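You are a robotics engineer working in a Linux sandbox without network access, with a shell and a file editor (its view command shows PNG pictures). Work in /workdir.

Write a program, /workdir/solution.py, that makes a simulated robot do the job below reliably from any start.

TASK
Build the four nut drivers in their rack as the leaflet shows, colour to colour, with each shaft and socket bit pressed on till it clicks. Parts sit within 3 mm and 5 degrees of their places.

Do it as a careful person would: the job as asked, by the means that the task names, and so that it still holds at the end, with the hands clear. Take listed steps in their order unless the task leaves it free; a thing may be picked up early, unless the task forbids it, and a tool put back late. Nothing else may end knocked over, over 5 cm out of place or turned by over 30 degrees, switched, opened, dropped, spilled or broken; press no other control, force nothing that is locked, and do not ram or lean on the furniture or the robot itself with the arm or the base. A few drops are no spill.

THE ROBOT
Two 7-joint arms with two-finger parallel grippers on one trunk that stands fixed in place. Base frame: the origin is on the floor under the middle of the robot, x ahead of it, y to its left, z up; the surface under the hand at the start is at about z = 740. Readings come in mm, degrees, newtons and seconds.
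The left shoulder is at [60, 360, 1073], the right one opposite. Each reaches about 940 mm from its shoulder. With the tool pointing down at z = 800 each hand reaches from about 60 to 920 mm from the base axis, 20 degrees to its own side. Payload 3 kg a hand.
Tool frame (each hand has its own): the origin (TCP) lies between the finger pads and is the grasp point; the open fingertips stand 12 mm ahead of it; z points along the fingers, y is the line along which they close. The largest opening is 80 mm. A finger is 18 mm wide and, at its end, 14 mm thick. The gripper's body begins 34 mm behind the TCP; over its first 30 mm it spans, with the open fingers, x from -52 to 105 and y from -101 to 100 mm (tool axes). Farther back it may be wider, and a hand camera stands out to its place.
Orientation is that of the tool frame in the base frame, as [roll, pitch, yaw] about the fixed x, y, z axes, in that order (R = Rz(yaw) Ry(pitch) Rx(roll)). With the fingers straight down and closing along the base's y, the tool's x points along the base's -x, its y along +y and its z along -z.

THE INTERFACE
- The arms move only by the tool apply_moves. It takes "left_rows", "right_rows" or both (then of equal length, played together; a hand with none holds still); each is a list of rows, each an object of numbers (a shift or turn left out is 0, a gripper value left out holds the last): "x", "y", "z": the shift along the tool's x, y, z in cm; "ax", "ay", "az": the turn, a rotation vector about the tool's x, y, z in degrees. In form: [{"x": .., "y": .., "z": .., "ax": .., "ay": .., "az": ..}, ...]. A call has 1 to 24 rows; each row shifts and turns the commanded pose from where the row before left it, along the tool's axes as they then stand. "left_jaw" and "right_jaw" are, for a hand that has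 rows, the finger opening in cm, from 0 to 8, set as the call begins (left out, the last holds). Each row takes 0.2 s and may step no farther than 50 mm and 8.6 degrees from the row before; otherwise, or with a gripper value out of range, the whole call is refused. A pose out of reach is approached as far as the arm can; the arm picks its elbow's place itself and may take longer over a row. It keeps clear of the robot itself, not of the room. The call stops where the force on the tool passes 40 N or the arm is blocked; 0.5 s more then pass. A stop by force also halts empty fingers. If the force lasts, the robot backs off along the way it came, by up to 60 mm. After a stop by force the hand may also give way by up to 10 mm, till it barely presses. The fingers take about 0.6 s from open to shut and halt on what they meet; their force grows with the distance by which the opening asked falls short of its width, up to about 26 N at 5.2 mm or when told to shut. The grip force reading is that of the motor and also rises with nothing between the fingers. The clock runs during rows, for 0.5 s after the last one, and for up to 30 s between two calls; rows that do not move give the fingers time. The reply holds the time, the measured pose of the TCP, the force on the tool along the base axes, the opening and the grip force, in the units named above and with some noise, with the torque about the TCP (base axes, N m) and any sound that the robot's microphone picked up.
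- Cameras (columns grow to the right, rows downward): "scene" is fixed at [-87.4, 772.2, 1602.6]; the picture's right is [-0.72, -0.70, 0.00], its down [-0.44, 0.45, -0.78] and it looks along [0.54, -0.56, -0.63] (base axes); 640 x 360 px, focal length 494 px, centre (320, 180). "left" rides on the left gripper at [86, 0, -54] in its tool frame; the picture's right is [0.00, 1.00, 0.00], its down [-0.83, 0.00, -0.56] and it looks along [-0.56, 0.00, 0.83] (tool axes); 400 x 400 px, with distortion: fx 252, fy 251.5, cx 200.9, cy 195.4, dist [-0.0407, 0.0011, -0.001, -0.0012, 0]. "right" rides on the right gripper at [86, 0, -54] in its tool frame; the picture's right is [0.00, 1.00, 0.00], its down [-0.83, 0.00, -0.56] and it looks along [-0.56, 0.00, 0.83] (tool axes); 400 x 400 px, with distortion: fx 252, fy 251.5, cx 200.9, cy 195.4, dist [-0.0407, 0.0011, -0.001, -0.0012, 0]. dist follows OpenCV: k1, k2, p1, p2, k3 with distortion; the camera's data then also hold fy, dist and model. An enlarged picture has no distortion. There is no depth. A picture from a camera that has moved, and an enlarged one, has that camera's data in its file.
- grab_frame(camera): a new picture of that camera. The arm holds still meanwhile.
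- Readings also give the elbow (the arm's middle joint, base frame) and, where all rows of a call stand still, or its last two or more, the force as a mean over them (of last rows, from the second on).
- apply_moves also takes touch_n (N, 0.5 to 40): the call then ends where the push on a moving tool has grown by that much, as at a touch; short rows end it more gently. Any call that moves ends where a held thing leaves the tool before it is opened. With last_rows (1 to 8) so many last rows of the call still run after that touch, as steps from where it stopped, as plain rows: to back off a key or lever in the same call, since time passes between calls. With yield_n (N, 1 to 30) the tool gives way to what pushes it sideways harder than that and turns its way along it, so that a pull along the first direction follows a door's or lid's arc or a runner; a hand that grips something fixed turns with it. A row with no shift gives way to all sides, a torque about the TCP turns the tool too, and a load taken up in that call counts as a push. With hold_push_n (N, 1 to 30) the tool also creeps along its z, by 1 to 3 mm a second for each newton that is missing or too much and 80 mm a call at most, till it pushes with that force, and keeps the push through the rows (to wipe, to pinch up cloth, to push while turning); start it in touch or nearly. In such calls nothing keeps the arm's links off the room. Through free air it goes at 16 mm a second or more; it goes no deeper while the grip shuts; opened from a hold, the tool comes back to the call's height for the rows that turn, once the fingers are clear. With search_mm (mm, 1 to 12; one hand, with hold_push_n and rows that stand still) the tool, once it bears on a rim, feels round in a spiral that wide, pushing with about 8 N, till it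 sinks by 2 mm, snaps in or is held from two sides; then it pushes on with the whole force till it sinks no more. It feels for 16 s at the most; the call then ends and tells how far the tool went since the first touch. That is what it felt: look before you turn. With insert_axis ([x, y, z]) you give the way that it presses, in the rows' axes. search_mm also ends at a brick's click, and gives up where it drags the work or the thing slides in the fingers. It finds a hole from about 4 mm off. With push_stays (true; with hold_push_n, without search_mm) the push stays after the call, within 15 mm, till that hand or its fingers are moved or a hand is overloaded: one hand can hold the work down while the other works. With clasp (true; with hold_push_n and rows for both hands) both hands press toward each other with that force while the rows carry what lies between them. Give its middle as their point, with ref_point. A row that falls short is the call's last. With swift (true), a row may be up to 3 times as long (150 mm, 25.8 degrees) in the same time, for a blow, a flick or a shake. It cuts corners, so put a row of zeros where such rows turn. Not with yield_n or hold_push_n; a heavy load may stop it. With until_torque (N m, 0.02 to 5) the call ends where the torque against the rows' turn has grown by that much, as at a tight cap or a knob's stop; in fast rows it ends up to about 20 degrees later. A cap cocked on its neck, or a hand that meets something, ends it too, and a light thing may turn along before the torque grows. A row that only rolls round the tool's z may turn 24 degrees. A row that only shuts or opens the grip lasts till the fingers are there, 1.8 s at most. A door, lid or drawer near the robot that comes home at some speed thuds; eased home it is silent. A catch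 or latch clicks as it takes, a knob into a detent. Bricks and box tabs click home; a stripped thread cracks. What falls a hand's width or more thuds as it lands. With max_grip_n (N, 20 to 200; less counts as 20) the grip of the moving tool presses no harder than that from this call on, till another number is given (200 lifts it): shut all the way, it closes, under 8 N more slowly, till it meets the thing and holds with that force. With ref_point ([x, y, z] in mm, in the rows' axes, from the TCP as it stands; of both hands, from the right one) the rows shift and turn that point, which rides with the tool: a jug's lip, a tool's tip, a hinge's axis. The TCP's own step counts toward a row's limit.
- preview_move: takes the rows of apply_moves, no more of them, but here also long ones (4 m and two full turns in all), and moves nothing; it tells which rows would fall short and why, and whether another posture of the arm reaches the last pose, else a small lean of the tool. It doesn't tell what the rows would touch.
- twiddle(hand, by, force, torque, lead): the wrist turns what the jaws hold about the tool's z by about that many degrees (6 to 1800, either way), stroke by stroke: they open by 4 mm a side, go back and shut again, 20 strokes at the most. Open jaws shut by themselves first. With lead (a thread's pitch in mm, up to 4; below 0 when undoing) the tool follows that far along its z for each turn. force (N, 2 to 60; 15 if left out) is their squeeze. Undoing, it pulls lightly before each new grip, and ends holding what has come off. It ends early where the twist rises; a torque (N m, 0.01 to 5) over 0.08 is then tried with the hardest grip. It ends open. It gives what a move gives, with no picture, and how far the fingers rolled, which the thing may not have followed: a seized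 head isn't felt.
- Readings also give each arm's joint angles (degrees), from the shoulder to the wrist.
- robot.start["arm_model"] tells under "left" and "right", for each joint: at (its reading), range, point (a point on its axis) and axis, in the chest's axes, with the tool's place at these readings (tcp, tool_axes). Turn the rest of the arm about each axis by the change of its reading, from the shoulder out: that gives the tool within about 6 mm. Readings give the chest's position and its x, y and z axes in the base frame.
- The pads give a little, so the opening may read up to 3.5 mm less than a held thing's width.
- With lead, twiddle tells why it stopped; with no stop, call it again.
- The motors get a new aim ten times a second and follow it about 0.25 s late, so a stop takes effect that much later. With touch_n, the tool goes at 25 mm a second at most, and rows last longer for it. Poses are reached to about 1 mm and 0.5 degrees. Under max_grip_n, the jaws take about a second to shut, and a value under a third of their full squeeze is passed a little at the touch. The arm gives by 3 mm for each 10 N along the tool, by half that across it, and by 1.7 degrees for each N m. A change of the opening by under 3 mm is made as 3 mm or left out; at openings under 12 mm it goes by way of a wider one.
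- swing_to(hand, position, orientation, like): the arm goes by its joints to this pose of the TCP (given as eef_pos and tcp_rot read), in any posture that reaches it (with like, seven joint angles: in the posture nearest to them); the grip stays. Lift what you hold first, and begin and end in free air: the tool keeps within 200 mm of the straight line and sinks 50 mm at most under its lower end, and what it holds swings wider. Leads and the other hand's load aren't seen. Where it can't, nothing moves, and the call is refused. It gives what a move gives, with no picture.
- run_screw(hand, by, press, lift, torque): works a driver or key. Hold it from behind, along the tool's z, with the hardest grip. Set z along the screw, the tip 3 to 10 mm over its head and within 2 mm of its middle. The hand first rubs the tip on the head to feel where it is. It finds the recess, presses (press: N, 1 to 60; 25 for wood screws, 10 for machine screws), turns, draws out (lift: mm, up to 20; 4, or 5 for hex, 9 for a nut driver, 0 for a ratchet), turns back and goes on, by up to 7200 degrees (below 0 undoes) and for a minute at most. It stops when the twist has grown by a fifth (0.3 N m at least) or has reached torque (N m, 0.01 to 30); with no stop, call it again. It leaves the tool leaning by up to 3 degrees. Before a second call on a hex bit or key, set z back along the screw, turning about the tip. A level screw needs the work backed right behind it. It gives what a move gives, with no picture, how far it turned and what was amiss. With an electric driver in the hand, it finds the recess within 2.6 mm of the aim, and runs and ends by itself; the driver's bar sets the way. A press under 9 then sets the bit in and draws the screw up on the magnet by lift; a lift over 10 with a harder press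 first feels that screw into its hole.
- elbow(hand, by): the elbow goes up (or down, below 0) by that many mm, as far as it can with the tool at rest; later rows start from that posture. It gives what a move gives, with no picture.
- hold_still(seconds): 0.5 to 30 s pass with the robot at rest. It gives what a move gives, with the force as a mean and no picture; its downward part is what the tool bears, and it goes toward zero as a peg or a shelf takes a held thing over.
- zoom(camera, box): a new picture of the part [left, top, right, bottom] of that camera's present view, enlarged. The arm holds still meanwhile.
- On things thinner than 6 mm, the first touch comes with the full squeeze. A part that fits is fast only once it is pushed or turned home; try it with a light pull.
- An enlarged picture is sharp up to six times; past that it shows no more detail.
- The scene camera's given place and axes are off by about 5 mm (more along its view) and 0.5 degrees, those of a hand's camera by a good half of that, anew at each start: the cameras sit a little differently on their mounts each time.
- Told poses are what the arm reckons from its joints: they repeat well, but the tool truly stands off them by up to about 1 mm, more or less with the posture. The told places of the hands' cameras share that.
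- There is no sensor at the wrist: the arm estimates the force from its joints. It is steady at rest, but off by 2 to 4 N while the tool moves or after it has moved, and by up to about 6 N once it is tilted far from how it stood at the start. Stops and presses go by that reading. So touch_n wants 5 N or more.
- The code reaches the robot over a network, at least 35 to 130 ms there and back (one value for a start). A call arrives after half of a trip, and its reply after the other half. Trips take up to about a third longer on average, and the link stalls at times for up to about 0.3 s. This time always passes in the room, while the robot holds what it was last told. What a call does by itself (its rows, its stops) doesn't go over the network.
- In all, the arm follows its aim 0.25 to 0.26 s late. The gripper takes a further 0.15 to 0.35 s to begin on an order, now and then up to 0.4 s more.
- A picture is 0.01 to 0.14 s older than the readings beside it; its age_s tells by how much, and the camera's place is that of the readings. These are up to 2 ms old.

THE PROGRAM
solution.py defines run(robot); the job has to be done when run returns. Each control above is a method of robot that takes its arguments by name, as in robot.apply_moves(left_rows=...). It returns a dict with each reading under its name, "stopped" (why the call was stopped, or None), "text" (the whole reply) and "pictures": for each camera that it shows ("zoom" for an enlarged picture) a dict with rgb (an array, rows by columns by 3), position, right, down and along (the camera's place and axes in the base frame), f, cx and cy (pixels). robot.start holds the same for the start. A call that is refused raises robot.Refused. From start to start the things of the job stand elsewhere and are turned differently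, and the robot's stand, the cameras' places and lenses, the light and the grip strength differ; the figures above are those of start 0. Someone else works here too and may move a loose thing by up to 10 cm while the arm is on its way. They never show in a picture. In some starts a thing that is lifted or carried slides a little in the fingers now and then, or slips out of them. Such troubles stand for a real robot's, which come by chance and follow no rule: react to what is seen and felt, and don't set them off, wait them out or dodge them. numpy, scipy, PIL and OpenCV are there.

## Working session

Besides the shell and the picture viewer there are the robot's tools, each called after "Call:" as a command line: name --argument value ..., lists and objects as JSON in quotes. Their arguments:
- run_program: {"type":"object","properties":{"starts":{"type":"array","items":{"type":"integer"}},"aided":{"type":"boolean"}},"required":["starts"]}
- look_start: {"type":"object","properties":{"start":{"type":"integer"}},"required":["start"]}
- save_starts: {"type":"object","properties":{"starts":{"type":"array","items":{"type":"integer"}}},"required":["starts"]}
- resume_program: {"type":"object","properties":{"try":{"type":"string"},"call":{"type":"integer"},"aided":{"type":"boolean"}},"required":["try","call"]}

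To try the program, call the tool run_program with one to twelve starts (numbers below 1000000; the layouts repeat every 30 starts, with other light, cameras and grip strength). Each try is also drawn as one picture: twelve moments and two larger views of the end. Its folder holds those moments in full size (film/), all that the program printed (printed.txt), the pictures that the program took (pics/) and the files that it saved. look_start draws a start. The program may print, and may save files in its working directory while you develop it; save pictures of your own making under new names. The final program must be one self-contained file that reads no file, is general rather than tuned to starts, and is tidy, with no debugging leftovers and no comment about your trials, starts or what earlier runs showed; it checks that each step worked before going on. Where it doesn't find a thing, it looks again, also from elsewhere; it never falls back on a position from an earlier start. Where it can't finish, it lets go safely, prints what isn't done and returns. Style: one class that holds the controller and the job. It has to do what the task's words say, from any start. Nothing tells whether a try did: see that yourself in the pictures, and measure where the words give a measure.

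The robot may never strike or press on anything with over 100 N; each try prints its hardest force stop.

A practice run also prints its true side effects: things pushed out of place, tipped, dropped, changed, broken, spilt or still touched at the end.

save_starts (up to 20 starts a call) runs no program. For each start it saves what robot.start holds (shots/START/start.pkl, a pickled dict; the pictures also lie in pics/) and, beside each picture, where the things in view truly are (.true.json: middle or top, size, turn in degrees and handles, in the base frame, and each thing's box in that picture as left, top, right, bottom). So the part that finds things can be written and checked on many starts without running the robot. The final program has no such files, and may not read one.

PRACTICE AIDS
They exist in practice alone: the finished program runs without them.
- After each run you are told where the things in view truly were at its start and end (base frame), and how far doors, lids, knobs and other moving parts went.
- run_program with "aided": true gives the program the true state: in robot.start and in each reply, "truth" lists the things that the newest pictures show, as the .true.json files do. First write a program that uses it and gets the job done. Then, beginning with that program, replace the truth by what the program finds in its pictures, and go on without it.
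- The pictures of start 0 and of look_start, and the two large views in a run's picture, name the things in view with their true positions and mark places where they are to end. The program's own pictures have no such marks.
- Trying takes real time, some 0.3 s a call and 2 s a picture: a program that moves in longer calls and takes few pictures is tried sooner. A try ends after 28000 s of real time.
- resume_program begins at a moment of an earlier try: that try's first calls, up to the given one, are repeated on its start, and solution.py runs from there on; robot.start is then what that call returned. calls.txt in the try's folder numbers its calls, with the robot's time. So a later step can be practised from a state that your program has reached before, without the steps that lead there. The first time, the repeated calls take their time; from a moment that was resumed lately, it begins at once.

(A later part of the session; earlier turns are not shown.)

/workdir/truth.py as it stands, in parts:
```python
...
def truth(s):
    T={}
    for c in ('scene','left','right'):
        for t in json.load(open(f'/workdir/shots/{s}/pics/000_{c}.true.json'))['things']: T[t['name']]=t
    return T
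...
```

```bash
cd /workdir; cat src/f_find.py dev.py x4.py mk.sh vt.py
```

```text
    # ------------------------------------------------------------ finding things

    def find_board(self):
        """Finds the board by the pattern of its handles and shafts; returns the views."""
        marks, views = [], []
        for colour in COLOURS:
            y = CRADLE_Y[colour]
            marks += [(colour, [(x, y + dy, 13) for x in (-10, 25, 60) for dy in (-8, 8)], 1),
                      (colour, [(x, y + dy, 13) for x in (-10, 60) for dy in (-22, 22)] + [(-28, y, 13), (88, y, 13)], -1),
                      (colour, [(-80, STAND_Y[colour], z) for z in (45, 60)], .4)]
        for x, y in ((600, 170), (750, 280), (450, 280)):
            views += [self.glance(self.look_at(np.array([x, y * side, TABLE]), 480, hand=hand)) for hand, side in SIDE.items()]
            self.board, merit = lay_out(marks, views, (560, 0, BOARD_TOP), (240, 280, 36))
            self.log('board', self.board, merit)
            if merit > 2:
                return views
        self.board = None
        raise Setback('the board is not to be seen')

    def place_rack(self, views, near):
        """Places the rack roughly, by its colour patches and dark holes."""
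        marks = []
        for colour, y in HOLE_Y.items():
            marks += [(colour, [(-31, y + dy, 3) for dy in (-14, 0, 14)], 1), (colour, [(-31, y + dy, 3) for dy in (-26, 26)], -1),
                      ('dark', [(0, y, RACK_TOP)], .3), ('dark', [(0, y + dy, RACK_TOP) for dy in (-22, 22)], -.3)]
        self.rack = lay_out(marks, views, near, (110, 110, 36))[0]

    def find_rack(self):
        """Looks at the rack and places it exactly, by the rims of its holes; returns a view of its surroundings."""
        for distance in (300, 390):
            hand = self.look_at(self.rack[0], distance)
            view = self.glance(hand)
            self.place_rack([view], self.rack[0])
            rack = model('rack', 'dark', self.rack, (np.eye(3), (4, 4, .1), (.05, .05, 2)), holes=list(HOLE_Y.values()))
            close = self.close_up(hand, to_world(self.rack, [(0, y, RACK_TOP) for y in rack.holes]), 25)
            rack.pose = shifted(self.rack, self.level_shift(rack, close, 8))
            fit([rack], [close], self.standing())
            self.log('rack', rack.pose, rack.match)
            if quality(rack) > .4:
                self.rack = rack.pose
                return view
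        raise Setback('the rack is not to be seen')

    @staticmethod
    def level_shift(thing, view, reach):
        """The level shift that lays a thing on its picture."""
        shift, sight = slide(thing, view, reach)[0], middle(thing) - view.eye
        return shift - sight * shift[2] / sight[2]

    def find_clutter(self, views):
        """Notes the leaflet behind the board, and any large coloured thing beside it, as solids."""
        lean = turn(EY, 25)
        marks = [('pale', [lean @ (0, y, 6) for y in range(-200, 201, 25)], 1), ('pale', [(-7, y, 0) for y in range(-200, 201, 25)], -1),
                 ('pale', [lean @ (0, y, z) for y in (-203, 203) for z in (10, 30, 50)], .5),
                 ('pale', [lean @ (0, y, z) for y in (-218, 218) for z in (10, 30, 50)], -.5)]
        foot, merit = lay_out(marks, views, to_world(self.board, (220, 0, TABLE - BOARD_TOP)), (100, 220, 30))
        self.log('leaflet', foot, merit)
        self.clutter = np.concatenate([solids((foot[0], foot[1] @ lean), [((-4, -218, -5), (10, 218, 305))]),
                                       solids(foot, [((60, -218, 0), (200, 218, 120))])])
        x, y = grid(range(-200, 361, 40), range(-560, 561, 40))
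        cells = to_world(self.board, np.column_stack([x, y, 0 * x])[(abs(x) > 140) | (abs(y) > 335)])
        points = cells[:, None] + np.column_stack(grid((-15, -5, 5, 15), (-15, -5, 5, 15), [10]))
        shares = [((sample(channel(view, colour), project(view, points)) > .4) & in_picture(project(view, points))).mean(1)
                  for view in views for colour in COLOURS]
        cells = cells[np.max(shares, 0) > .6]
        self.clutter = np.concatenate([self.clutter, solids((cells, np.eye(3)), [((-25, -25, -10), (25, 25, 55))])[:, 0]])

    def survey(self):
        """Finds everything on the table. Handles and shafts are looked for where the board keeps them, just before each is taken."""
        for hand in SIDE:
            self.jaws(hand, 80)
            self.move(hand, shifted(self.aim[hand], EZ * max(0, 1080 - self.aim[hand][0][2])))
        views = self.find_board()
        self.place_rack(views, to_world(self.board, (45, 0, 0)))
        self.find_clutter(views)
        pairs = []
        for hand, side in SIDE.items():
            self.park(OTHER[hand])
            self.calibrate(hand)
            self.look_at(to_world(self.board, (20, 230 * side, 0)), 330, lambda sight: -6 * sight[:, 0], hand)
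            views.append(self.glance(hand))
            places = {colour: np.array([30, y, 13]) for colour, y in CRADLE_Y.items() if y * side > 0}
            close = self.close_up(hand, to_world(self.board, list(places.values())), 60)
            for colour, place in places.items():
                handle = self.parts['handle', colour]
                handle.pose = posed(handle, to_world(self.board, place), self.board[1][:, 0])
                if self.refit(handle, close, 12):
                    handle.state = 'loose'
                    pairs.append((place, middle(handle)))
        if len(pairs) > 2:
            own, seen = (np.array(points) * (1, 1, 0) for points in zip(*pairs))
            R = Rotation.align_vectors(np.vstack([seen - seen.mean(0), EZ]), np.vstack([own - own.mean(0), EZ]))[0].as_matrix()
            self.board = seen.mean(0) - R @ own.mean(0) + BOARD_TOP * EZ, R
        for colour, y in STAND_Y.items():
            shaft = self.parts['shaft', colour]
            shaft.pose, shaft.state = (to_world(self.board, (-80, y, 3)), self.board[1]), 'loose'
        views.append(self.find_rack())
        self.find_clutter(views)
        for part in self.parts.values():
            if part.state == 'unseen':
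                self.search(part, views[::-1])

    def refit(self, part, view, reach):
        """Places a part that rests at a known height by one view; tells whether it is there."""
        before = part.pose
        part.pose = shifted(before, self.level_shift(part, view, reach))
        part.doubt = np.eye(3), (2, 2, .3), (.7, .7, 6)
        fit([part], [view], self.standing())
        self.log('refit', part, before)
        if quality(part) < .5:
            part.pose = before
        return quality(part) >= .5

    def standing(self):
        return [part for part in self.parts.values() if part.state in ('loose', 'seated')]

    def strays(self, view, colour):
        """The patches of a colour in a view that nothing known accounts for."""
        grown = np.array([-3, 3])[:, None]
        known = [solids(part.pose, bounds(part.shape) + grown) for part in self.standing() if part.colour == colour]
        y = HOLE_Y[colour]
        patches = solids(self.rack, [((-42, y - 21, 1), (-20, y + 21, 4)), ((-23, y - 21, 0), (-20, y + 21, RACK_TOP))])
        return blobs(view, colour, np.concatenate(known + [patches, self.clutter]))

    def search(self, part, views=()):
        """Looks for a part in the given views, then all over the table, beginning where it was last."""
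        last = self.board[0] if part.pose is None else middle(part) * (1, 1, 0) + BOARD_TOP * EZ
        places = to_world(self.board, np.column_stack(grid((-100, 130), (-330, -110, 110, 330), [0])))
        places = [last] + sorted(places, key=lambda place: np.linalg.norm(place - last))
        usual = {'handle': (26, 80), 'shaft': (12, 30), 'bit': (15, 17)}[part.kind]
        tried = []
        for source in list(views) + places:
            try:
                view = source if isinstance(source, SimpleNamespace) else self.glance(self.look_at(source, 330, lambda sight: -sight @ (source - self.rack[0]) / 30))
                ranked = []
                for blob in self.strays(view, part.colour):
                    spot = at_height(blob, BOARD_TOP + 8)
                    size = blob.size * np.linalg.norm(spot - blob.eye)
                    if 4 < size[0] < 40 and 7 < size[1] < 120 and np.linalg.norm(spot - self.board[0]) < 560:
                        ranked.append((abs(np.log(size / usual)).sum(), len(ranked), spot, blob))
                self.log('strays', part, [(r[0], r[2]) for r in ranked])
                for _, _, spot, blob in sorted(ranked)[:3]:
                    if part.state == 'unseen' and all(np.linalg.norm(spot - old) > 15 for old in tried):
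                        tried.append(spot)
                        self.identify(part.colour, blob)
            except Setback as why:
                self.log('setback', why)
            if part.state != 'unseen':
                return
        raise Setback('it is nowhere to be seen')

    def identify(self, colour, blob):
        """Looks at a patch of colour from two sides, and notes which part it is and how it lies."""
        views, seen, hand = [], [], None
        for liking in (lambda sight: 2 * sight[:, 0], lambda sight: np.minimum(angle(sight, blob.sight), 45) / 2 + sight[:, 0]):
            spot = at_height(blob, BOARD_TOP + 8)
            hand = self.look_at(spot, 190, liking, hand)
            rim = 22 + .8 * blob.size[1] * np.linalg.norm(spot - blob.eye)
            views.append(self.close_up(hand, [at_height(blob, z) for z in (TABLE, TABLE + 70)], rim))
            found = [other for other in self.strays(views[-1], colour) if other.size[0] * 250 > 4]
            if not found:
                return
            blob = min(found, key=lambda other: abs(np.log(other.size.prod() * np.sum((spot - other.eye) ** 2)
                                                           / (blob.size.prod() * np.sum((spot - blob.eye) ** 2))))
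                       + np.linalg.norm(np.cross(spot - other.eye, other.sight)) / 20)
            seen.append(blob)
        centre = crossing(np.array([b.eye for b in seen]), np.array([b.sight for b in seen]))
        planes = [np.cross(b.sight, b.along) for b in seen]
        axes = [unit(np.cross(*planes)), EZ, *turn(EZ, range(0, 180, 30)) @ unit(np.cross(planes[0], EZ))]
        guesses = []
        long = max(b.size[1] * np.linalg.norm(centre - b.eye) for b in seen)
        for kind in KINDS:
            if self.parts[kind, colour].state in ('unseen', 'loose') and (long > 28 if kind == 'handle' else long < 45):
                for axis in axes + ([-axis for axis in axes[:3]] if kind == 'handle' else []):
                    guess = model(kind, colour, None, (np.eye(3), (5, 5, 5), (20, 20, 20)))
                    guess.pose = posed(guess, centre, axis)
                    for view in views:
                        view.doubt = .8
                        guess.pose = shifted(guess.pose, slide(guess, view, 6)[0])
                    fit([guess], views)
                    guesses.append(guess)
        if not guesses:
            return
        best = max(guesses, key=quality)
        self.log('identify', best, [(g.kind[0], round(quality(g), 2)) for g in sorted(guesses, key=quality)[-4:]], marks_at_top(best, views))
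        if quality(best) < .55:
            return
        at, axis = middle(best), best.pose[1][:, 2]
        if marks_at_top(best, views) < 0:
            axis = -axis
        on_board = (abs(to_local(self.board, at)[:2]) < BOARD[1][:2]).all()
        rest = (BOARD_TOP if on_board else TABLE) + best.shape[:, 1].max()
        if abs(at[2] - rest) < 3.5 and abs(axis[2]) < .14:
            at, axis = np.array([*at[:2], rest]), unit(axis * (1, 1, 0))
            best.doubt = np.eye(3), (2, 2, .05), (.1, .1, 5)
        best.pose = posed(best, at, axis)
        fit([best], views)
        part = self.parts[best.kind, colour]
        part.pose, part.state = posed(part, middle(best), best.pose[1][:, 2]), 'loose'
        self.log('found', part)


# ======== development harness
import pickle, json, time, sys, copy, traceback
np.set_printoptions(precision=2, suppress=True, linewidth=220)
class Tap:
    def __init__(s, robot):
        s.r = robot; s.Refused = robot.Refused; s.start = dict(robot.start); s.n = 0; s.truth = {}
        s.take(robot.start)
    def take(s, r):
        for t in r.get('truth') or (): s.truth[t['name']] = t
    def __getattr__(s, k):
        f = getattr(s.r, k)
        def g(**kw):
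            s.n += 1; r = f(**kw); s.take(r)
            return r
        return g
def fmt(x):
    if isinstance(x, SimpleNamespace) and hasattr(x, 'kind'):
        return '<%s %s %s %s ax %s m %s>' % (x.colour, x.kind, getattr(x, 'state', ''), None if x.pose is None else middle(x), None if x.pose is None else x.pose[1][:, 2], [None if m is None else round(m, 2) for m in x.match])
    if isinstance(x, tuple) and len(x) == 2 and getattr(x[1], 'shape', 0) == (3, 3):
        return '(%s %s)' % (x[0], Rotation.from_matrix(x[1]).as_euler('xyz', degrees=True).round(1))
    if isinstance(x, (list, tuple)): return '[' + ' '.join(fmt(v) for v in x) + ']'
    if isinstance(x, (float, np.floating)): return '%.2f' % x
    return str(x)
LOG = open('log.txt', 'w') if __name__ != 'vt' and 'vt.py' not in sys.argv[0] else sys.stdout
class Dev(Builder):
    def __init__(s, robot):
        super().__init__(Tap(robot)); s.nv = 0
    def view(s, hand, picture):
        v = super().view(hand, picture); v.n = s.nv; v.hand = hand; s.nv += 1
        d = dict(vars(v)); d['rgb'] = cv2.imencode('.png', v.rgb.astype(np.uint8))[1]; d['channels'] = {}
        d['world'] = s.state()
        pickle.dump(d, open('v%03d.pkl' % v.n, 'wb'))
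        return v
    def state(s):
        return {k: getattr(s, k) for k in ('board', 'rack', 'clutter', 'held', 'parts', 'lens', 'aim', 'chain')} | {'now': {k: v for k, v in s.now.items() if k != 'pictures'}}
    def log(s, tag, *a):
        tr = ''
        for x in a[:1]:
            if isinstance(x, SimpleNamespace) and hasattr(x, 'kind'):
                t = s.robot.truth.get('%s %s %s' % (x.colour, 'socket' if x.kind == 'bit' else 'driver', x.kind))
                if t and x.pose is not None: tr = ' TRUE %s tilt %s err %s' % (t['centre'], t['tilt'], ends(x).mean(0) - t['centre'])
        print('#%d v%d t%.0f %s:' % (s.robot.n, s.nv - 1, s.now['t'], tag), *[fmt(x) for x in a], tr, file=LOG, flush=True)
    def say(s, h, tag=''):
        n = s.now; s.log(tag, h, n[h + '_eef_pos'], n[h + '_tcp_rot'], 'F', n[h + '_contact_force'], 'w', n[h + '_width'], 'J', np.round(n[h + '_joint angles']).astype(int), s.sounds, n['stopped'] or '')
    def travel(s, hand, goal):
        n = s.robot.n
        try: super().travel(hand, goal)
        finally:
            if s.robot.n > n:
                q, m = postures(s.chain[hand], some(goal, None)); d = np.degrees(s.joints(hand) - q)[0]
                if abs(d).max() > 25 or s.now['stopped']: s.say(hand, '  travel (IK diff %s, margin %d)' % (d.round(), m[0]))
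def run(robot):
    d = Dev(robot)
    d.survey()
    T = d.robot.truth
    d.log('board', d.board, d.board[0] - T['driver board']['centre'])
    d.log('rack', d.rack, d.rack[0] - T['driver rack']['centre'])
    d.log('leaf', T['nut driver leaflet']['centre'], T['nut driver leaflet']['yaw'], len(d.clutter))
    pickle.dump(d.state(), open('state.pkl', 'wb'))
#!/bin/bash
cd /workdir; cat src/*.py dev.py "$@" > solution.py; python -c "import ast;ast.parse(open('solution.py').read())"
import json,time,pickle,glob
for _f in sorted(glob.glob('/workdir/src/*.py')): pass
exec(''.join(open(_f).read() for _f in sorted(glob.glob('/workdir/src/*.py')))+open('/workdir/dev.py').read())
np.set_printoptions(precision=2,suppress=True,linewidth=170)
def draw(view,things,S=2):
    I=cv2.resize(np.ascontiguousarray(view.rgb[...,::-1]).astype(np.uint8),None,fx=S,fy=S,interpolation=cv2.INTER_CUBIC)
    e=view.eye; view.eye=getattr(view,'fitted_eye',e)
    for t in things:
        _,_,px,ac,_=outline(t,view,things)
        for p in px: cv2.circle(I,tuple(int(round(v)) for v in ((p+.5)*S-.5)*4),4,(255,255,255) if t.colour!='dark' else (0,255,0),-1,cv2.LINE_AA,2)
    view.eye=e
    return I
def wire(I,view,S,col=(255,0,255),k=1):
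    sg=np.column_stack(grid(*[(-1,1)]*3))
    for s in S:
        c=s[0]+sg*s[1]@s[2:]
        if ((c-view.eye)@view.axes[2]).min()<10: continue
        p=(project(view,c)*k).round().astype(int)
        for i in range(8):
            for b in (1,2,4):
                if not i&b: cv2.line(I,tuple(map(int,p[i])),tuple(map(int,p[i|b])),col,1,cv2.LINE_AA)
    return I
def tile(ims,cols,out='/tmp/m.png'):
    while len(ims)%cols: ims.append(np.zeros_like(ims[0]))
    cv2.imwrite(out,np.vstack([np.hstack(ims[i:i+cols]) for i in range(0,len(ims),cols)]))
def rundir(run):
    r,_,st=str(run).partition('.'); return glob.glob('/workdir/runs/%03d_start%s'%(int(r),st or '*'))[0]
def V(run,n):
    d=pickle.load(open(rundir(run)+'/v%03d.pkl'%n,'rb')); d['rgb']=cv2.imdecode(d['rgb'],1).astype(np.float32); return SimpleNamespace(**d)
def bgr(v): return np.ascontiguousarray(v.rgb[...,::-1]).astype(np.uint8)
def offline(state):
    b=Builder.__new__(Builder); b.__dict__.update(state); b.log=lambda tag,*a: print(tag,*[fmt(x) for x in a]); b.sounds=''; return b
def label(I,t):
    cv2.putText(I,str(t),(4,16),0,.55,(0,0,0),3); cv2.putText(I,str(t),(4,16),0,.55,(255,255,255),1); return I
if __name__=='__main__':
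    import sys
    run=sys.argv[1]; cols=int(sys.argv[2]); ns=[]
    for a in sys.argv[3:]:
        ns+=list(range(int(a.split('-')[0]),int(a.split('-')[-1])+1))
    tile([label(bgr(V(run,n)),'%d %s'%(n,V(run,n).hand)) for n in ns],cols)
```

View /workdir/start0/pics/000_scene.png

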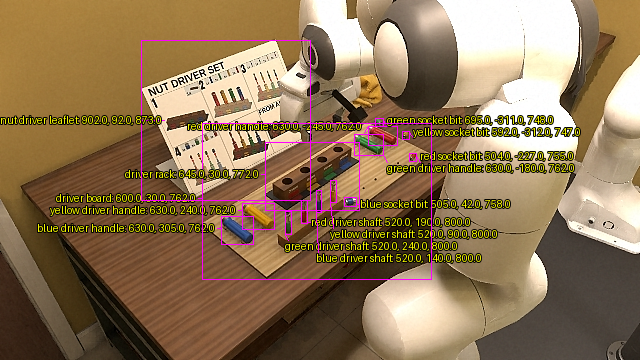

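```bash
cd /workdir; cat x1.py x2.py truth.py; ls runs | tail -30; ls shots | head -50; cat runs/020_start26/log.txt | grep -v "IK diff" | cut -c1-260
```

```text
START = 0
def run(robot):
    d = Dev(robot); A, B = 'right', 'left'
    d.go(B, (np.array([500, 200, 1050.]), DOWN)); d.jaws(B, 80)
    d.go(A, (np.array([450, -230, 1000.]), DOWN)); d.jaws(A, 80)
    for h in SIDE: print(h, d.calibrate(h), d.trim[h])
    R = frame((-.24, .97, 0), EZ); bit = model('bit', 'red', (np.array([504, -227, 755.]) - 12.5 * R[:, 2], R), (np.eye(3), (10, 10, 1), (20, 20, 20)))
    def grasp():
        a = unit(bit.pose[1][:, 2] * (1, 1, 0)); p = to_world(bit.pose, 1.3 * EZ); p[2] = 755.1 + 7.5
        return p, frame(-EZ, np.cross(-EZ, -a))
    d.jaws(A, 26); d.go(A, shifted(grasp(), 45 * EZ))
    v = d.close_up(A, to_world(bit.pose, [0 * EZ, 25 * EZ]), 14); bit.pose = shifted(bit.pose, slide(bit, v, 8)[0]); fit([bit], [v]); print(bit.pose[0], bit.pose[1][:, 2], bit.match)
    g = grasp(); d.settle(A, shifted(g, 8 * EZ)); print(d.drive(A, g, step=3, touch_n=8)); d.say(A); d.jaws(A, 0); d.say(A, 'shut')
    rel = compose(inverse(d.pose(A)), bit.pose); print(rel)
    d.drive(A, shifted(g, 220 * EZ), step=30); d.say(A)
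    HA = np.array([500, -20, 980.]), frame(EY, np.cross(EY, -EZ)); d.go(A, HA)
    bit.pose = compose(d.pose(A), rel); bit.doubt = (d.pose(A)[1], (2, .3, 2), (.5, 3, .5))
    HB = to_world(bit.pose, 25 * EZ), DOWN
    d.jaws(B, 26); d.go(B, shifted(HB, 45 * EZ))
    pts = to_world(bit.pose, [0 * EZ, 25 * EZ]); va, vb = d.close_up(A, pts, 12), d.close_up(B, pts, 12); va.doubt = 1.5
    bit.pose = shifted(bit.pose, slide(bit, vb, 5)[0]); fit([bit], [va, vb]); print(compose(inverse(d.pose(A)), bit.pose), bit.match, va.fitted_eye - va.eye, vb.fitted_eye - vb.eye)
    HB = to_world(bit.pose, 25 * EZ), DOWN
    d.settle(B, shifted(HB, 16 * EZ)); print(d.drive(B, HB, step=5, touch_n=8)); d.say(B); print(HB[0])
    d.close_up(A, pts, 25); d.close_up(B, pts, 25)
    d.jaws(B, 0); d.say(B, 'shut'); d.say(A); d.jaws(A, 30); d.say(A, 'open'); d.say(B)
    d.close_up(A, pts, 8)
    d.drive(A, shifted(HA, -30 * EY), step=15); d.close_up(A, pts, 8); d.close_up(B, pts, 8)
    d.drive(A, shifted(HA, -110 * EY + 20 * EZ)); d.close_up(A, pts, 8)
    d.go(B, (HB[0], turn(EZ, 90) @ DOWN)); d.close_up(A, to_world(d.pose(B), [(0, 0, 10), (0, 0, -40)]), 15)
    d.go(B, HB); d.say(B)
    print(compose(inverse(d.pose(B)), bit.pose), d.trim)
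START = 0
def run(robot):
    d = Dev(robot); A, B = 'right', 'left'; d.trim = {'left': np.array([1.87, -0.41, -0.91]), 'right': np.array([1.45, -0.25, -2.95])}
    rel = np.array([-.8, 0, 24.7]), frame(-EZ, EY) @ turn(EZ, -9)
    drv = model('driver', 'red', (np.array([644, 127, 762.]), np.eye(3)), (np.eye(3), (4, 4, 1), (2, 2, .1)), floor=797)
    d.drive(A, shifted(d.aim[A], -100 * EY)); d.go(A, (np.array([500, -260, 1020.]), DOWN)); d.jaws(A, 80); d.say(B)
    d.go(B, (np.array([644, 127, 1000.]), DOWN)); d.go(B, (np.array([644, 127, 950.]), DOWN))
    d.lookat(A, (644, 127, 900), (.4, .87, -.42), 280, (-.87, .4, 0))
    def look():
        pose = d.pose(B); bit = model('bit', 'red', compose(pose, rel), (pose[1], (1, .3, 1), (.3, .5, .3)))
        pts = np.vstack([to_world(bit.pose, [25 * EZ]), to_world(drv.pose, [80 * EZ])])
        vb, va = d.close_up(B, pts, 12), d.close_up(A, pts, 8); va.doubt = 2
        sh, m = slide(bit, va, 6); va.eye = va.eye - sh
        fit([bit, drv], [vb, va]); r = compose(inverse(pose), bit.pose)
        print('look', r[0], r[1][:, 2], to_world(drv.pose, 156 * EZ), drv.pose[1][:, 2], bit.match, drv.match, sh, va.fitted_eye - va.eye, vb.fitted_eye - vb.eye)
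        print([(t['name'], t['centre'], t['yaw'], t['tilt']) for t in d.robot.truth if t['name'].startswith('red')])
        return r
    rel0 = rel
    for spin, force, by, rate in ((-45, 6, 90, 4), (-30, 10, 90, 4), (-45, 14, 90, 4)):
        top = to_world(drv.pose, 156 * EZ)
        at = lambda h: compose((top + h * EZ, turn(EZ, spin)), inverse(rel))
        d.drive(B, at(5)); rel = rel0; rel = look(); top = to_world(drv.pose, 156 * EZ)
        d.settle(B, at(2)); d.say(B, 'top %.1f' % (at(0)[0][2]))
        d.drive(B, at(-4), step=1, touch_n=6); d.say(B, 'touch')
        d.drive(B, pause=5, hold_push_n=force); d.say(B, 'hold')
        for k in range(3):
            p, R = d.aim[B]
            d.drive(B, *[(p, turn(EZ, a) @ R) for a in np.arange(rate, by / 3 + 1, rate)], hold_push_n=force); d.say(B, 'turned')
        look()
        if d.sounds: break
        d.drive(B, shifted(d.aim[B], 14 * EZ), step=5); d.say(B, 'up')
    d.drive(B, pause=10, hold_push_n=25); d.say(B, 'press'); look(); print(d.now['text'][:600])
    d.drive(B, pause=1); d.say(B, 'rest')
    d.jaws(B, 30); d.say(B, 'open'); d.drive(B, shifted(d.aim[B], 40 * EZ)); d.close_up(A, (644, 127, 900), 50); d.close_up(B, (644, 127, 900), 50)
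import json,pickle,numpy as np
def truth(s):
    T={}
    for c in ('scene','left','right'):
        for t in json.load(open(f'/workdir/shots/{s}/pics/000_{c}.true.json'))['things']: T[t['name']]=t
    return T
def start(s): return pickle.load(open(f'/workdir/shots/{s}/start.pkl','rb'))
002_start1
004_start0
005_start0
006_start0
007_start0
008_start0
009_start0
010_start0
011_start0
012_start0
013_start0
014_start0
015_start0
016_start0
017_start0
018_start1
019_start1
019_start11
019_start26
019_start5
020_start1
020_start26
0
1
10
11
12
13
14
15
16
17
18
19
2
20
21
22
23
24
25
26
27
28
29
3
30
31
4
5
6
7
8
9
#6 v1 t7 board: ([547.5  29.5 749. ] [0. 0. 0.]) 4.58 
#6 v1 t7 leaflet: ([703.  63. 740.] [0. 0. 1.]) 1.04 
#14 v5 t23 calibrate: left [-3.71 -1.34  3.69  0.23  0.22  0.06  2.58  3.8   1.04] 6 [ 0.06  0.01  0.08 -0.08  0.04 -0.1  -0.41 -0.05 -0.12  0.47  0.06  0.15  0.53 -0.04  0.15 -0.47  0.05 -0.14 -1.24 -0.45  1.23  0.57  0.55  0.14  0.13  0.19  0.21] 
#17 v7 t25 refit: <yellow handle unseen [578.86 241.1  761.86] ax [1.   0.   0.01] m [0.88]> ([531.5 239.5 762. ] [-90. -90. -90.])  TRUE [580.0, 240.0, 762.0] tilt 90 err [-1.14  1.1  -0.14]
#17 v7 t25 refit: <blue handle unseen [579.16 305.78 761.9 ] ax [ 1.   -0.    0.02] m [0.87]> ([531.5 304.5 762. ] [-90. -90. -90.])  TRUE [580.0, 305.0, 762.0] tilt 90 err [-0.84  0.78 -0.1 ]
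#26 v11 t46 calibrate: right [ 0.62  2.08  0.39 -0.22 -0.01  0.08  1.81  3.08  0.72] 6 [ 0.   -0.04  0.05 -0.1   0.13 -0.03 -0.78  0.   -0.25  0.8  -0.06  0.25  0.73  0.02  0.23 -0.72 -0.07 -0.21  0.21  0.69  0.13 -0.56 -0.03  0.19  0.09  0.15  0.14] 
#29 v13 t49 refit: <red handle unseen [ 579.65 -247.36  761.9 ] ax [ 1.   -0.    0.02] m [0.82]> ([ 531.5 -245.5  762. ] [-90. -90. -90.])  TRUE [580.0, -245.0, 762.0] tilt 90 err [-0.35 -2.36 -0.1 ]
#29 v13 t49 refit: <green handle unseen [ 579.85 -182.68  761.89] ax [ 1.   -0.01  0.01] m [0.88]> ([ 531.5 -180.5  762. ] [-90. -90. -90.])  TRUE [580.0, -180.0, 762.0] tilt 90 err [-0.15 -2.68 -0.11]
#34 v15 t61 rack: ([594.83  29.97 748.98] [ 0.  0. -0.]) [0.87] 
#34 v15 t61 leaflet: ([701.88  61.48 740.  ] [0. 0. 1.]) 2.12 
#34 v15 t61 strays: <red bit unseen None ax None m []> [] 
#34 v15 t61 strays: <red bit unseen None ax None m []> [[0.78 [401.25 -80.84 757.  ]]] 
#40 v17 t79 identify: <red bit  [394.45 -78.6  747.29] ax [ 0.95 -0.31  0.02] m [0.89, 0.97]> [[s 0.41] [s 0.43] [b 0.93] [b 0.93]] 0.75  TRUE [395.0, -77.0, 746.0] tilt 90 err [ 0.88 -2.07  1.32]
#40 v17 t79 found: <red bit loose [394.43 -78.74 746.1 ] ax [ 0.95 -0.31  0.  ] m []>  TRUE [395.0, -77.0, 746.0] tilt 90 err [ 0.86 -2.21  0.1 ]
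#40 v17 t79 strays: <yellow bit unseen None ax None m []> [[1.38 [580.56   8.32 757.  ]] [1.28 [580.63 -17.29 757.  ]]] 
#46 v19 t94 identify: <yellow bit  [515.76  -7.31 845.73] ax [-0.89  0.46 -0.  ] m [0.09, 0.6]> [[b 0.25] [b 0.25] [s 0.26] [b 0.34]] 0.18  TRUE [412.0, 84.0, 747.0] tilt 90 err [102.42 -90.62  98.73]
#51 v21 t110 strays: <yellow bit unseen None ax None m []> [[0.52 [421.06  78.74 757.  ]]] 
#56 v23 t123 identify: <yellow bit  [410.61  85.69 748.52] ax [-0.39  0.92 -0.02] m [0.9, 0.9]> [[s 0.44] [b 0.78] [b 0.90] [b 0.90]] -0.86  TRUE [412.0, 84.0, 747.0] tilt 90 err [-1.97  3.07  1.49]
#56 v23 t123 found: <yellow bit loose [410.6   85.75 746.85] ax [ 0.38 -0.92  0.  ] m []>  TRUE [412.0, 84.0, 747.0] tilt 90 err [-0.83  0.36 -0.15]
#56 v23 t123 strays: <green bit unseen None ax None m []> [] 
#56 v23 t123 strays: <green bit unseen None ax None m []> [] 
#56 v23 t123 strays: <green bit unseen None ax None m []> [[1.17 [419.84 160.94 757.  ]]] 
#62 v25 t140 identify: <green bit  [409.64 157.42 753.78] ax [ 0.02 -0.04  1.  ] m [0.43, 0.55]> [[b 0.18] [b 0.19] [s 0.24] [b 0.49]] 0.00  TRUE [411.0, 157.0, 752.0] tilt 180 err [-1.34  0.35  3.28]
#62 v25 t140 strays: <green bit unseen None ax None m []> [] 
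#62 v25 t140 strays: <green bit unseen None ax None m []> [] 
#65 v26 t149 strays: <green bit unseen None ax None m []> [[1.55 [410.77 148.   757.  ]]] 
#70 v28 t159 identify: <green bit  [409.52 157.45 753.95] ax [ 0.03 -0.05  1.  ] m [0.38, 0.53]> [[b 0.17] [b 0.18] [s 0.33] [b 0.46]] -0.78  TRUE [411.0, 157.0, 752.0] tilt 180 err [-1.44  0.37  3.45]
#74 v29 t170 strays: <green bit unseen None ax None m []> [[0.65 [410.21 142.74 757.  ]]] 
#77 v30 t177 strays: <green bit unseen None ax None m []> [] 
#80 v31 t184 strays: <green bit unseen None ax None m []> [] 
#83 v32 t193 strays: <green bit unseen None ax None m []> [] 
#85 v33 t196 strays: <green bit unseen None ax None m []> [[0.95 [411.85 170.27 757.  ]]] 
#87 v34 t202 strays: <green bit unseen None ax None m []> [[0.79 [415.93 135.73 757.  ]]] 
#89 v35 t205 strays: <green bit unseen None ax None m []> [] 
#91 v36 t208 strays: <green bit unseen None ax None m []> [[1.05 [419.7  140.42 757.  ]]] 
```

```bash
cd /workdir; python vt.py 20.26 4 24 25 27 28 22 23 16 17; python - <<'E'
from truth import *
for s in range(30):
    T=truth(s); b=T.get('driver board',{}).get('centre')
    print(s,b,[(k.split()[0][0],[int(v) for v in np.array(t['centre'])-(b[0],b[1],0)],int(t['yaw']) if t.get('yaw') is not None else None,t['tilt']) for k,t in T.items() if 'bit' in k])
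E
```

```text
0 [600.0, 30.0, 762.0] [('r', [-96, -257, 755], 94, 90), ('y', [-8, -342, 747], 107, 90), ('g', [95, -341, 748], 158, 90), ('b', [-95, 12, 758], -104, 90)]
1 [600.0, 30.0, 762.0] [('r', [-44, 88, 755], -76, 90), ('y', [-33, -80, 756], 138, 90), ('g', [-134, 213, 748], 105, 90), ('b', [105, -205, 758], -51, 90)]
2 [450.0, 30.0, 762.0] [('r', [-5, 171, 755], -30, 90), ('y', [110, 2, 756], 116, 90), ('g', [-150, 133, 748], -59, 90), ('b', [-39, 159, 758], 30, 90)]
3 [500.0, -70.0, 762.0] [('r', [-157, 63, 746], -158, 90), ('y', [-102, -239, 756], 23, 90), ('g', [-30, -61, 757], -23, 90), ('b', [-137, -65, 749], 106, 90)]
4 [450.0, 30.0, 762.0] [('r', [90, 168, 755], 5, 90), ('y', [-103, -279, 756], 13, 90), ('g', [-77, -242, 757], 68, 90), ('b', [-77, 24, 758], 168, 90)]
5 [550.0, -120.0, 762.0] [('r', [-156, -52, 746], -147, 90), ('y', [-55, -327, 751], -90, 67), ('g', [-114, -74, 757], 92, 90), ('b', [-103, -230, 758], 23, 90)]
6 [500.0, -20.0, 762.0] [('r', [118, 116, 755], -74, 90), ('y', [55, -327, 751], -88, 113), ('g', [-135, 137, 748], 159, 90), ('b', [-47, -79, 758], -104, 90)]
7 [500.0, 30.0, 762.0] [('r', [-110, -166, 755], -4, 90), ('y', [-165, 84, 747], 144, 90), ('g', [184, -276, 748], -9, 90), ('b', [39, -334, 749], -53, 90)]
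8 [450.0, -70.0, 762.0] [('r', [-33, -26, 755], -71, 90), ('y', [107, -227, 756], -155, 90), ('g', [-74, -131, 757], -24, 90), ('b', [-175, -132, 749], -30, 90)]
9 [600.0, -120.0, 762.0] [('r', [-19, -112, 755], -136, 90), ('y', [111, -266, 756], 127, 90), ('g', [-148, 118, 748], 137, 90), ('b', [175, -288, 749], -163, 90)]
10 [550.0, -20.0, 762.0] [('r', [-131, -14, 751], 179, 115), ('y', [109, -140, 756], 14, 90), ('g', [-61, -199, 757], 88, 90), ('b', [-82, -232, 758], 32, 90)]
11 [450.0, -70.0, 762.0] [('r', [117, -50, 755], 33, 90), ('y', [-110, 108, 756], -155, 90), ('g', [-88, -4, 757], -25, 90), ('b', [-46, 158, 758], 6, 90)]
12 [600.0, -20.0, 762.0] [('r', [115, 15, 755], 103, 90), ('y', [-50, -159, 756], 152, 90), ('g', [-67, -116, 757], -58, 90), ('b', [-53, -80, 758], 55, 90)]
13 [550.0, -70.0, 762.0] [('r', [-88, -304, 755], -11, 90), ('y', [163, -1, 747], 39, 90), ('g', [-62, -233, 757], 11, 90), ('b', [-65, -21, 758], 175, 90)]
14 [450.0, 30.0, 762.0] [('r', [-157, 239, 746], 165, 90), ('y', [-112, -156, 756], 173, 90), ('g', [49, -170, 757], 68, 90), ('b', [-100, -240, 758], 73, 90)]
15 [450.0, -20.0, 762.0] [('r', [-154, 130, 746], 53, 90), ('y', [-138, -159, 747], -99, 90), ('g', [130, -163, 752], -17, 115), ('b', [54, -361, 749], -108, 90)]
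16 [600.0, 80.0, 762.0] [('r', [157, 48, 746], -173, 90), ('y', [-44, -222, 756], 36, 90), ('g', [-154, 223, 748], 56, 90), ('b', [-145, -270, 749], 104, 90)]
17 [600.0, -70.0, 762.0] [('r', [-99, -168, 755], -120, 90), ('y', [-22, -43, 756], -7, 90), ('g', [-28, -88, 757], -82, 90), ('b', [131, 60, 754], 3, 117)]
18 [500.0, -20.0, 762.0] [('r', [154, -373, 746], 123, 90), ('y', [26, -336, 747], -20, 90), ('g', [-39, -57, 757], -63, 90), ('b', [-70, -300, 758], 23, 90)]
19 [500.0, -120.0, 762.0] [('r', [-82, 29, 755], 161, 90), ('y', [-129, -122, 752], -168, 116), ('g', [114, 157, 757], -164, 90), ('b', [112, 20, 758], 143, 90)]
20 [500.0, -120.0, 762.0] [('r', [51, -366, 746], -172, 90), ('y', [-111, 106, 756], 76, 90), ('g', [-157, 140, 748], 81, 90), ('b', [-134, -157, 749], 175, 90)]
21 [450.0, -70.0, 762.0] [('r', [-161, 143, 746], 151, 90), ('y', [-160, -90, 747], 48, 90), ('g', [-40, 38, 757], -87, 90), ('b', [11, -164, 758], 168, 90)]
22 [550.0, -120.0, 762.0] [('r', [-47, -290, 755], -70, 90), ('y', [-152, -3, 747], 65, 90), ('g', [-103, -241, 757], -113, 90), ('b', [-131, -86, 754], 180, 64)]
23 [450.0, -70.0, 762.0] [('r', [-103, -305, 755], -23, 90), ('y', [54, -324, 752], -78, 63), ('g', [-5, -336, 748], -62, 90), ('b', [-160, 0, 749], -136, 90)]
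24 [450.0, 80.0, 762.0] [('r', [34, -323, 752], -89, 120), ('y', [116, -160, 756], 10, 90), ('g', [-112, 200, 757], 55, 90), ('b', [-106, 1, 758], -72, 90)]
25 [500.0, -20.0, 762.0] [('r', [14, 161, 755], -164, 90), ('y', [-172, -212, 747], -145, 90), ('g', [-63, -165, 757], -47, 90), ('b', [-133, 127, 749], 165, 90)]
26 [550.0, 30.0, 762.0] [('r', [-155, -107, 746], -19, 90), ('y', [-138, 54, 747], -68, 90), ('g', [-139, 127, 752], -179, 180), ('b', [-52, -325, 749], 2, 90)]
27 [550.0, -20.0, 762.0] [('r', [-95, -359, 746], -121, 90), ('y', [54, -359, 747], 106, 90), ('g', [133, -37, 748], 5, 90), ('b', [-31, 79, 758], 101, 90)]Traceback (most recent call last):
  File "<stdin>", line 4, in <module>
TypeError: 'NoneType' object is not subscriptable
```

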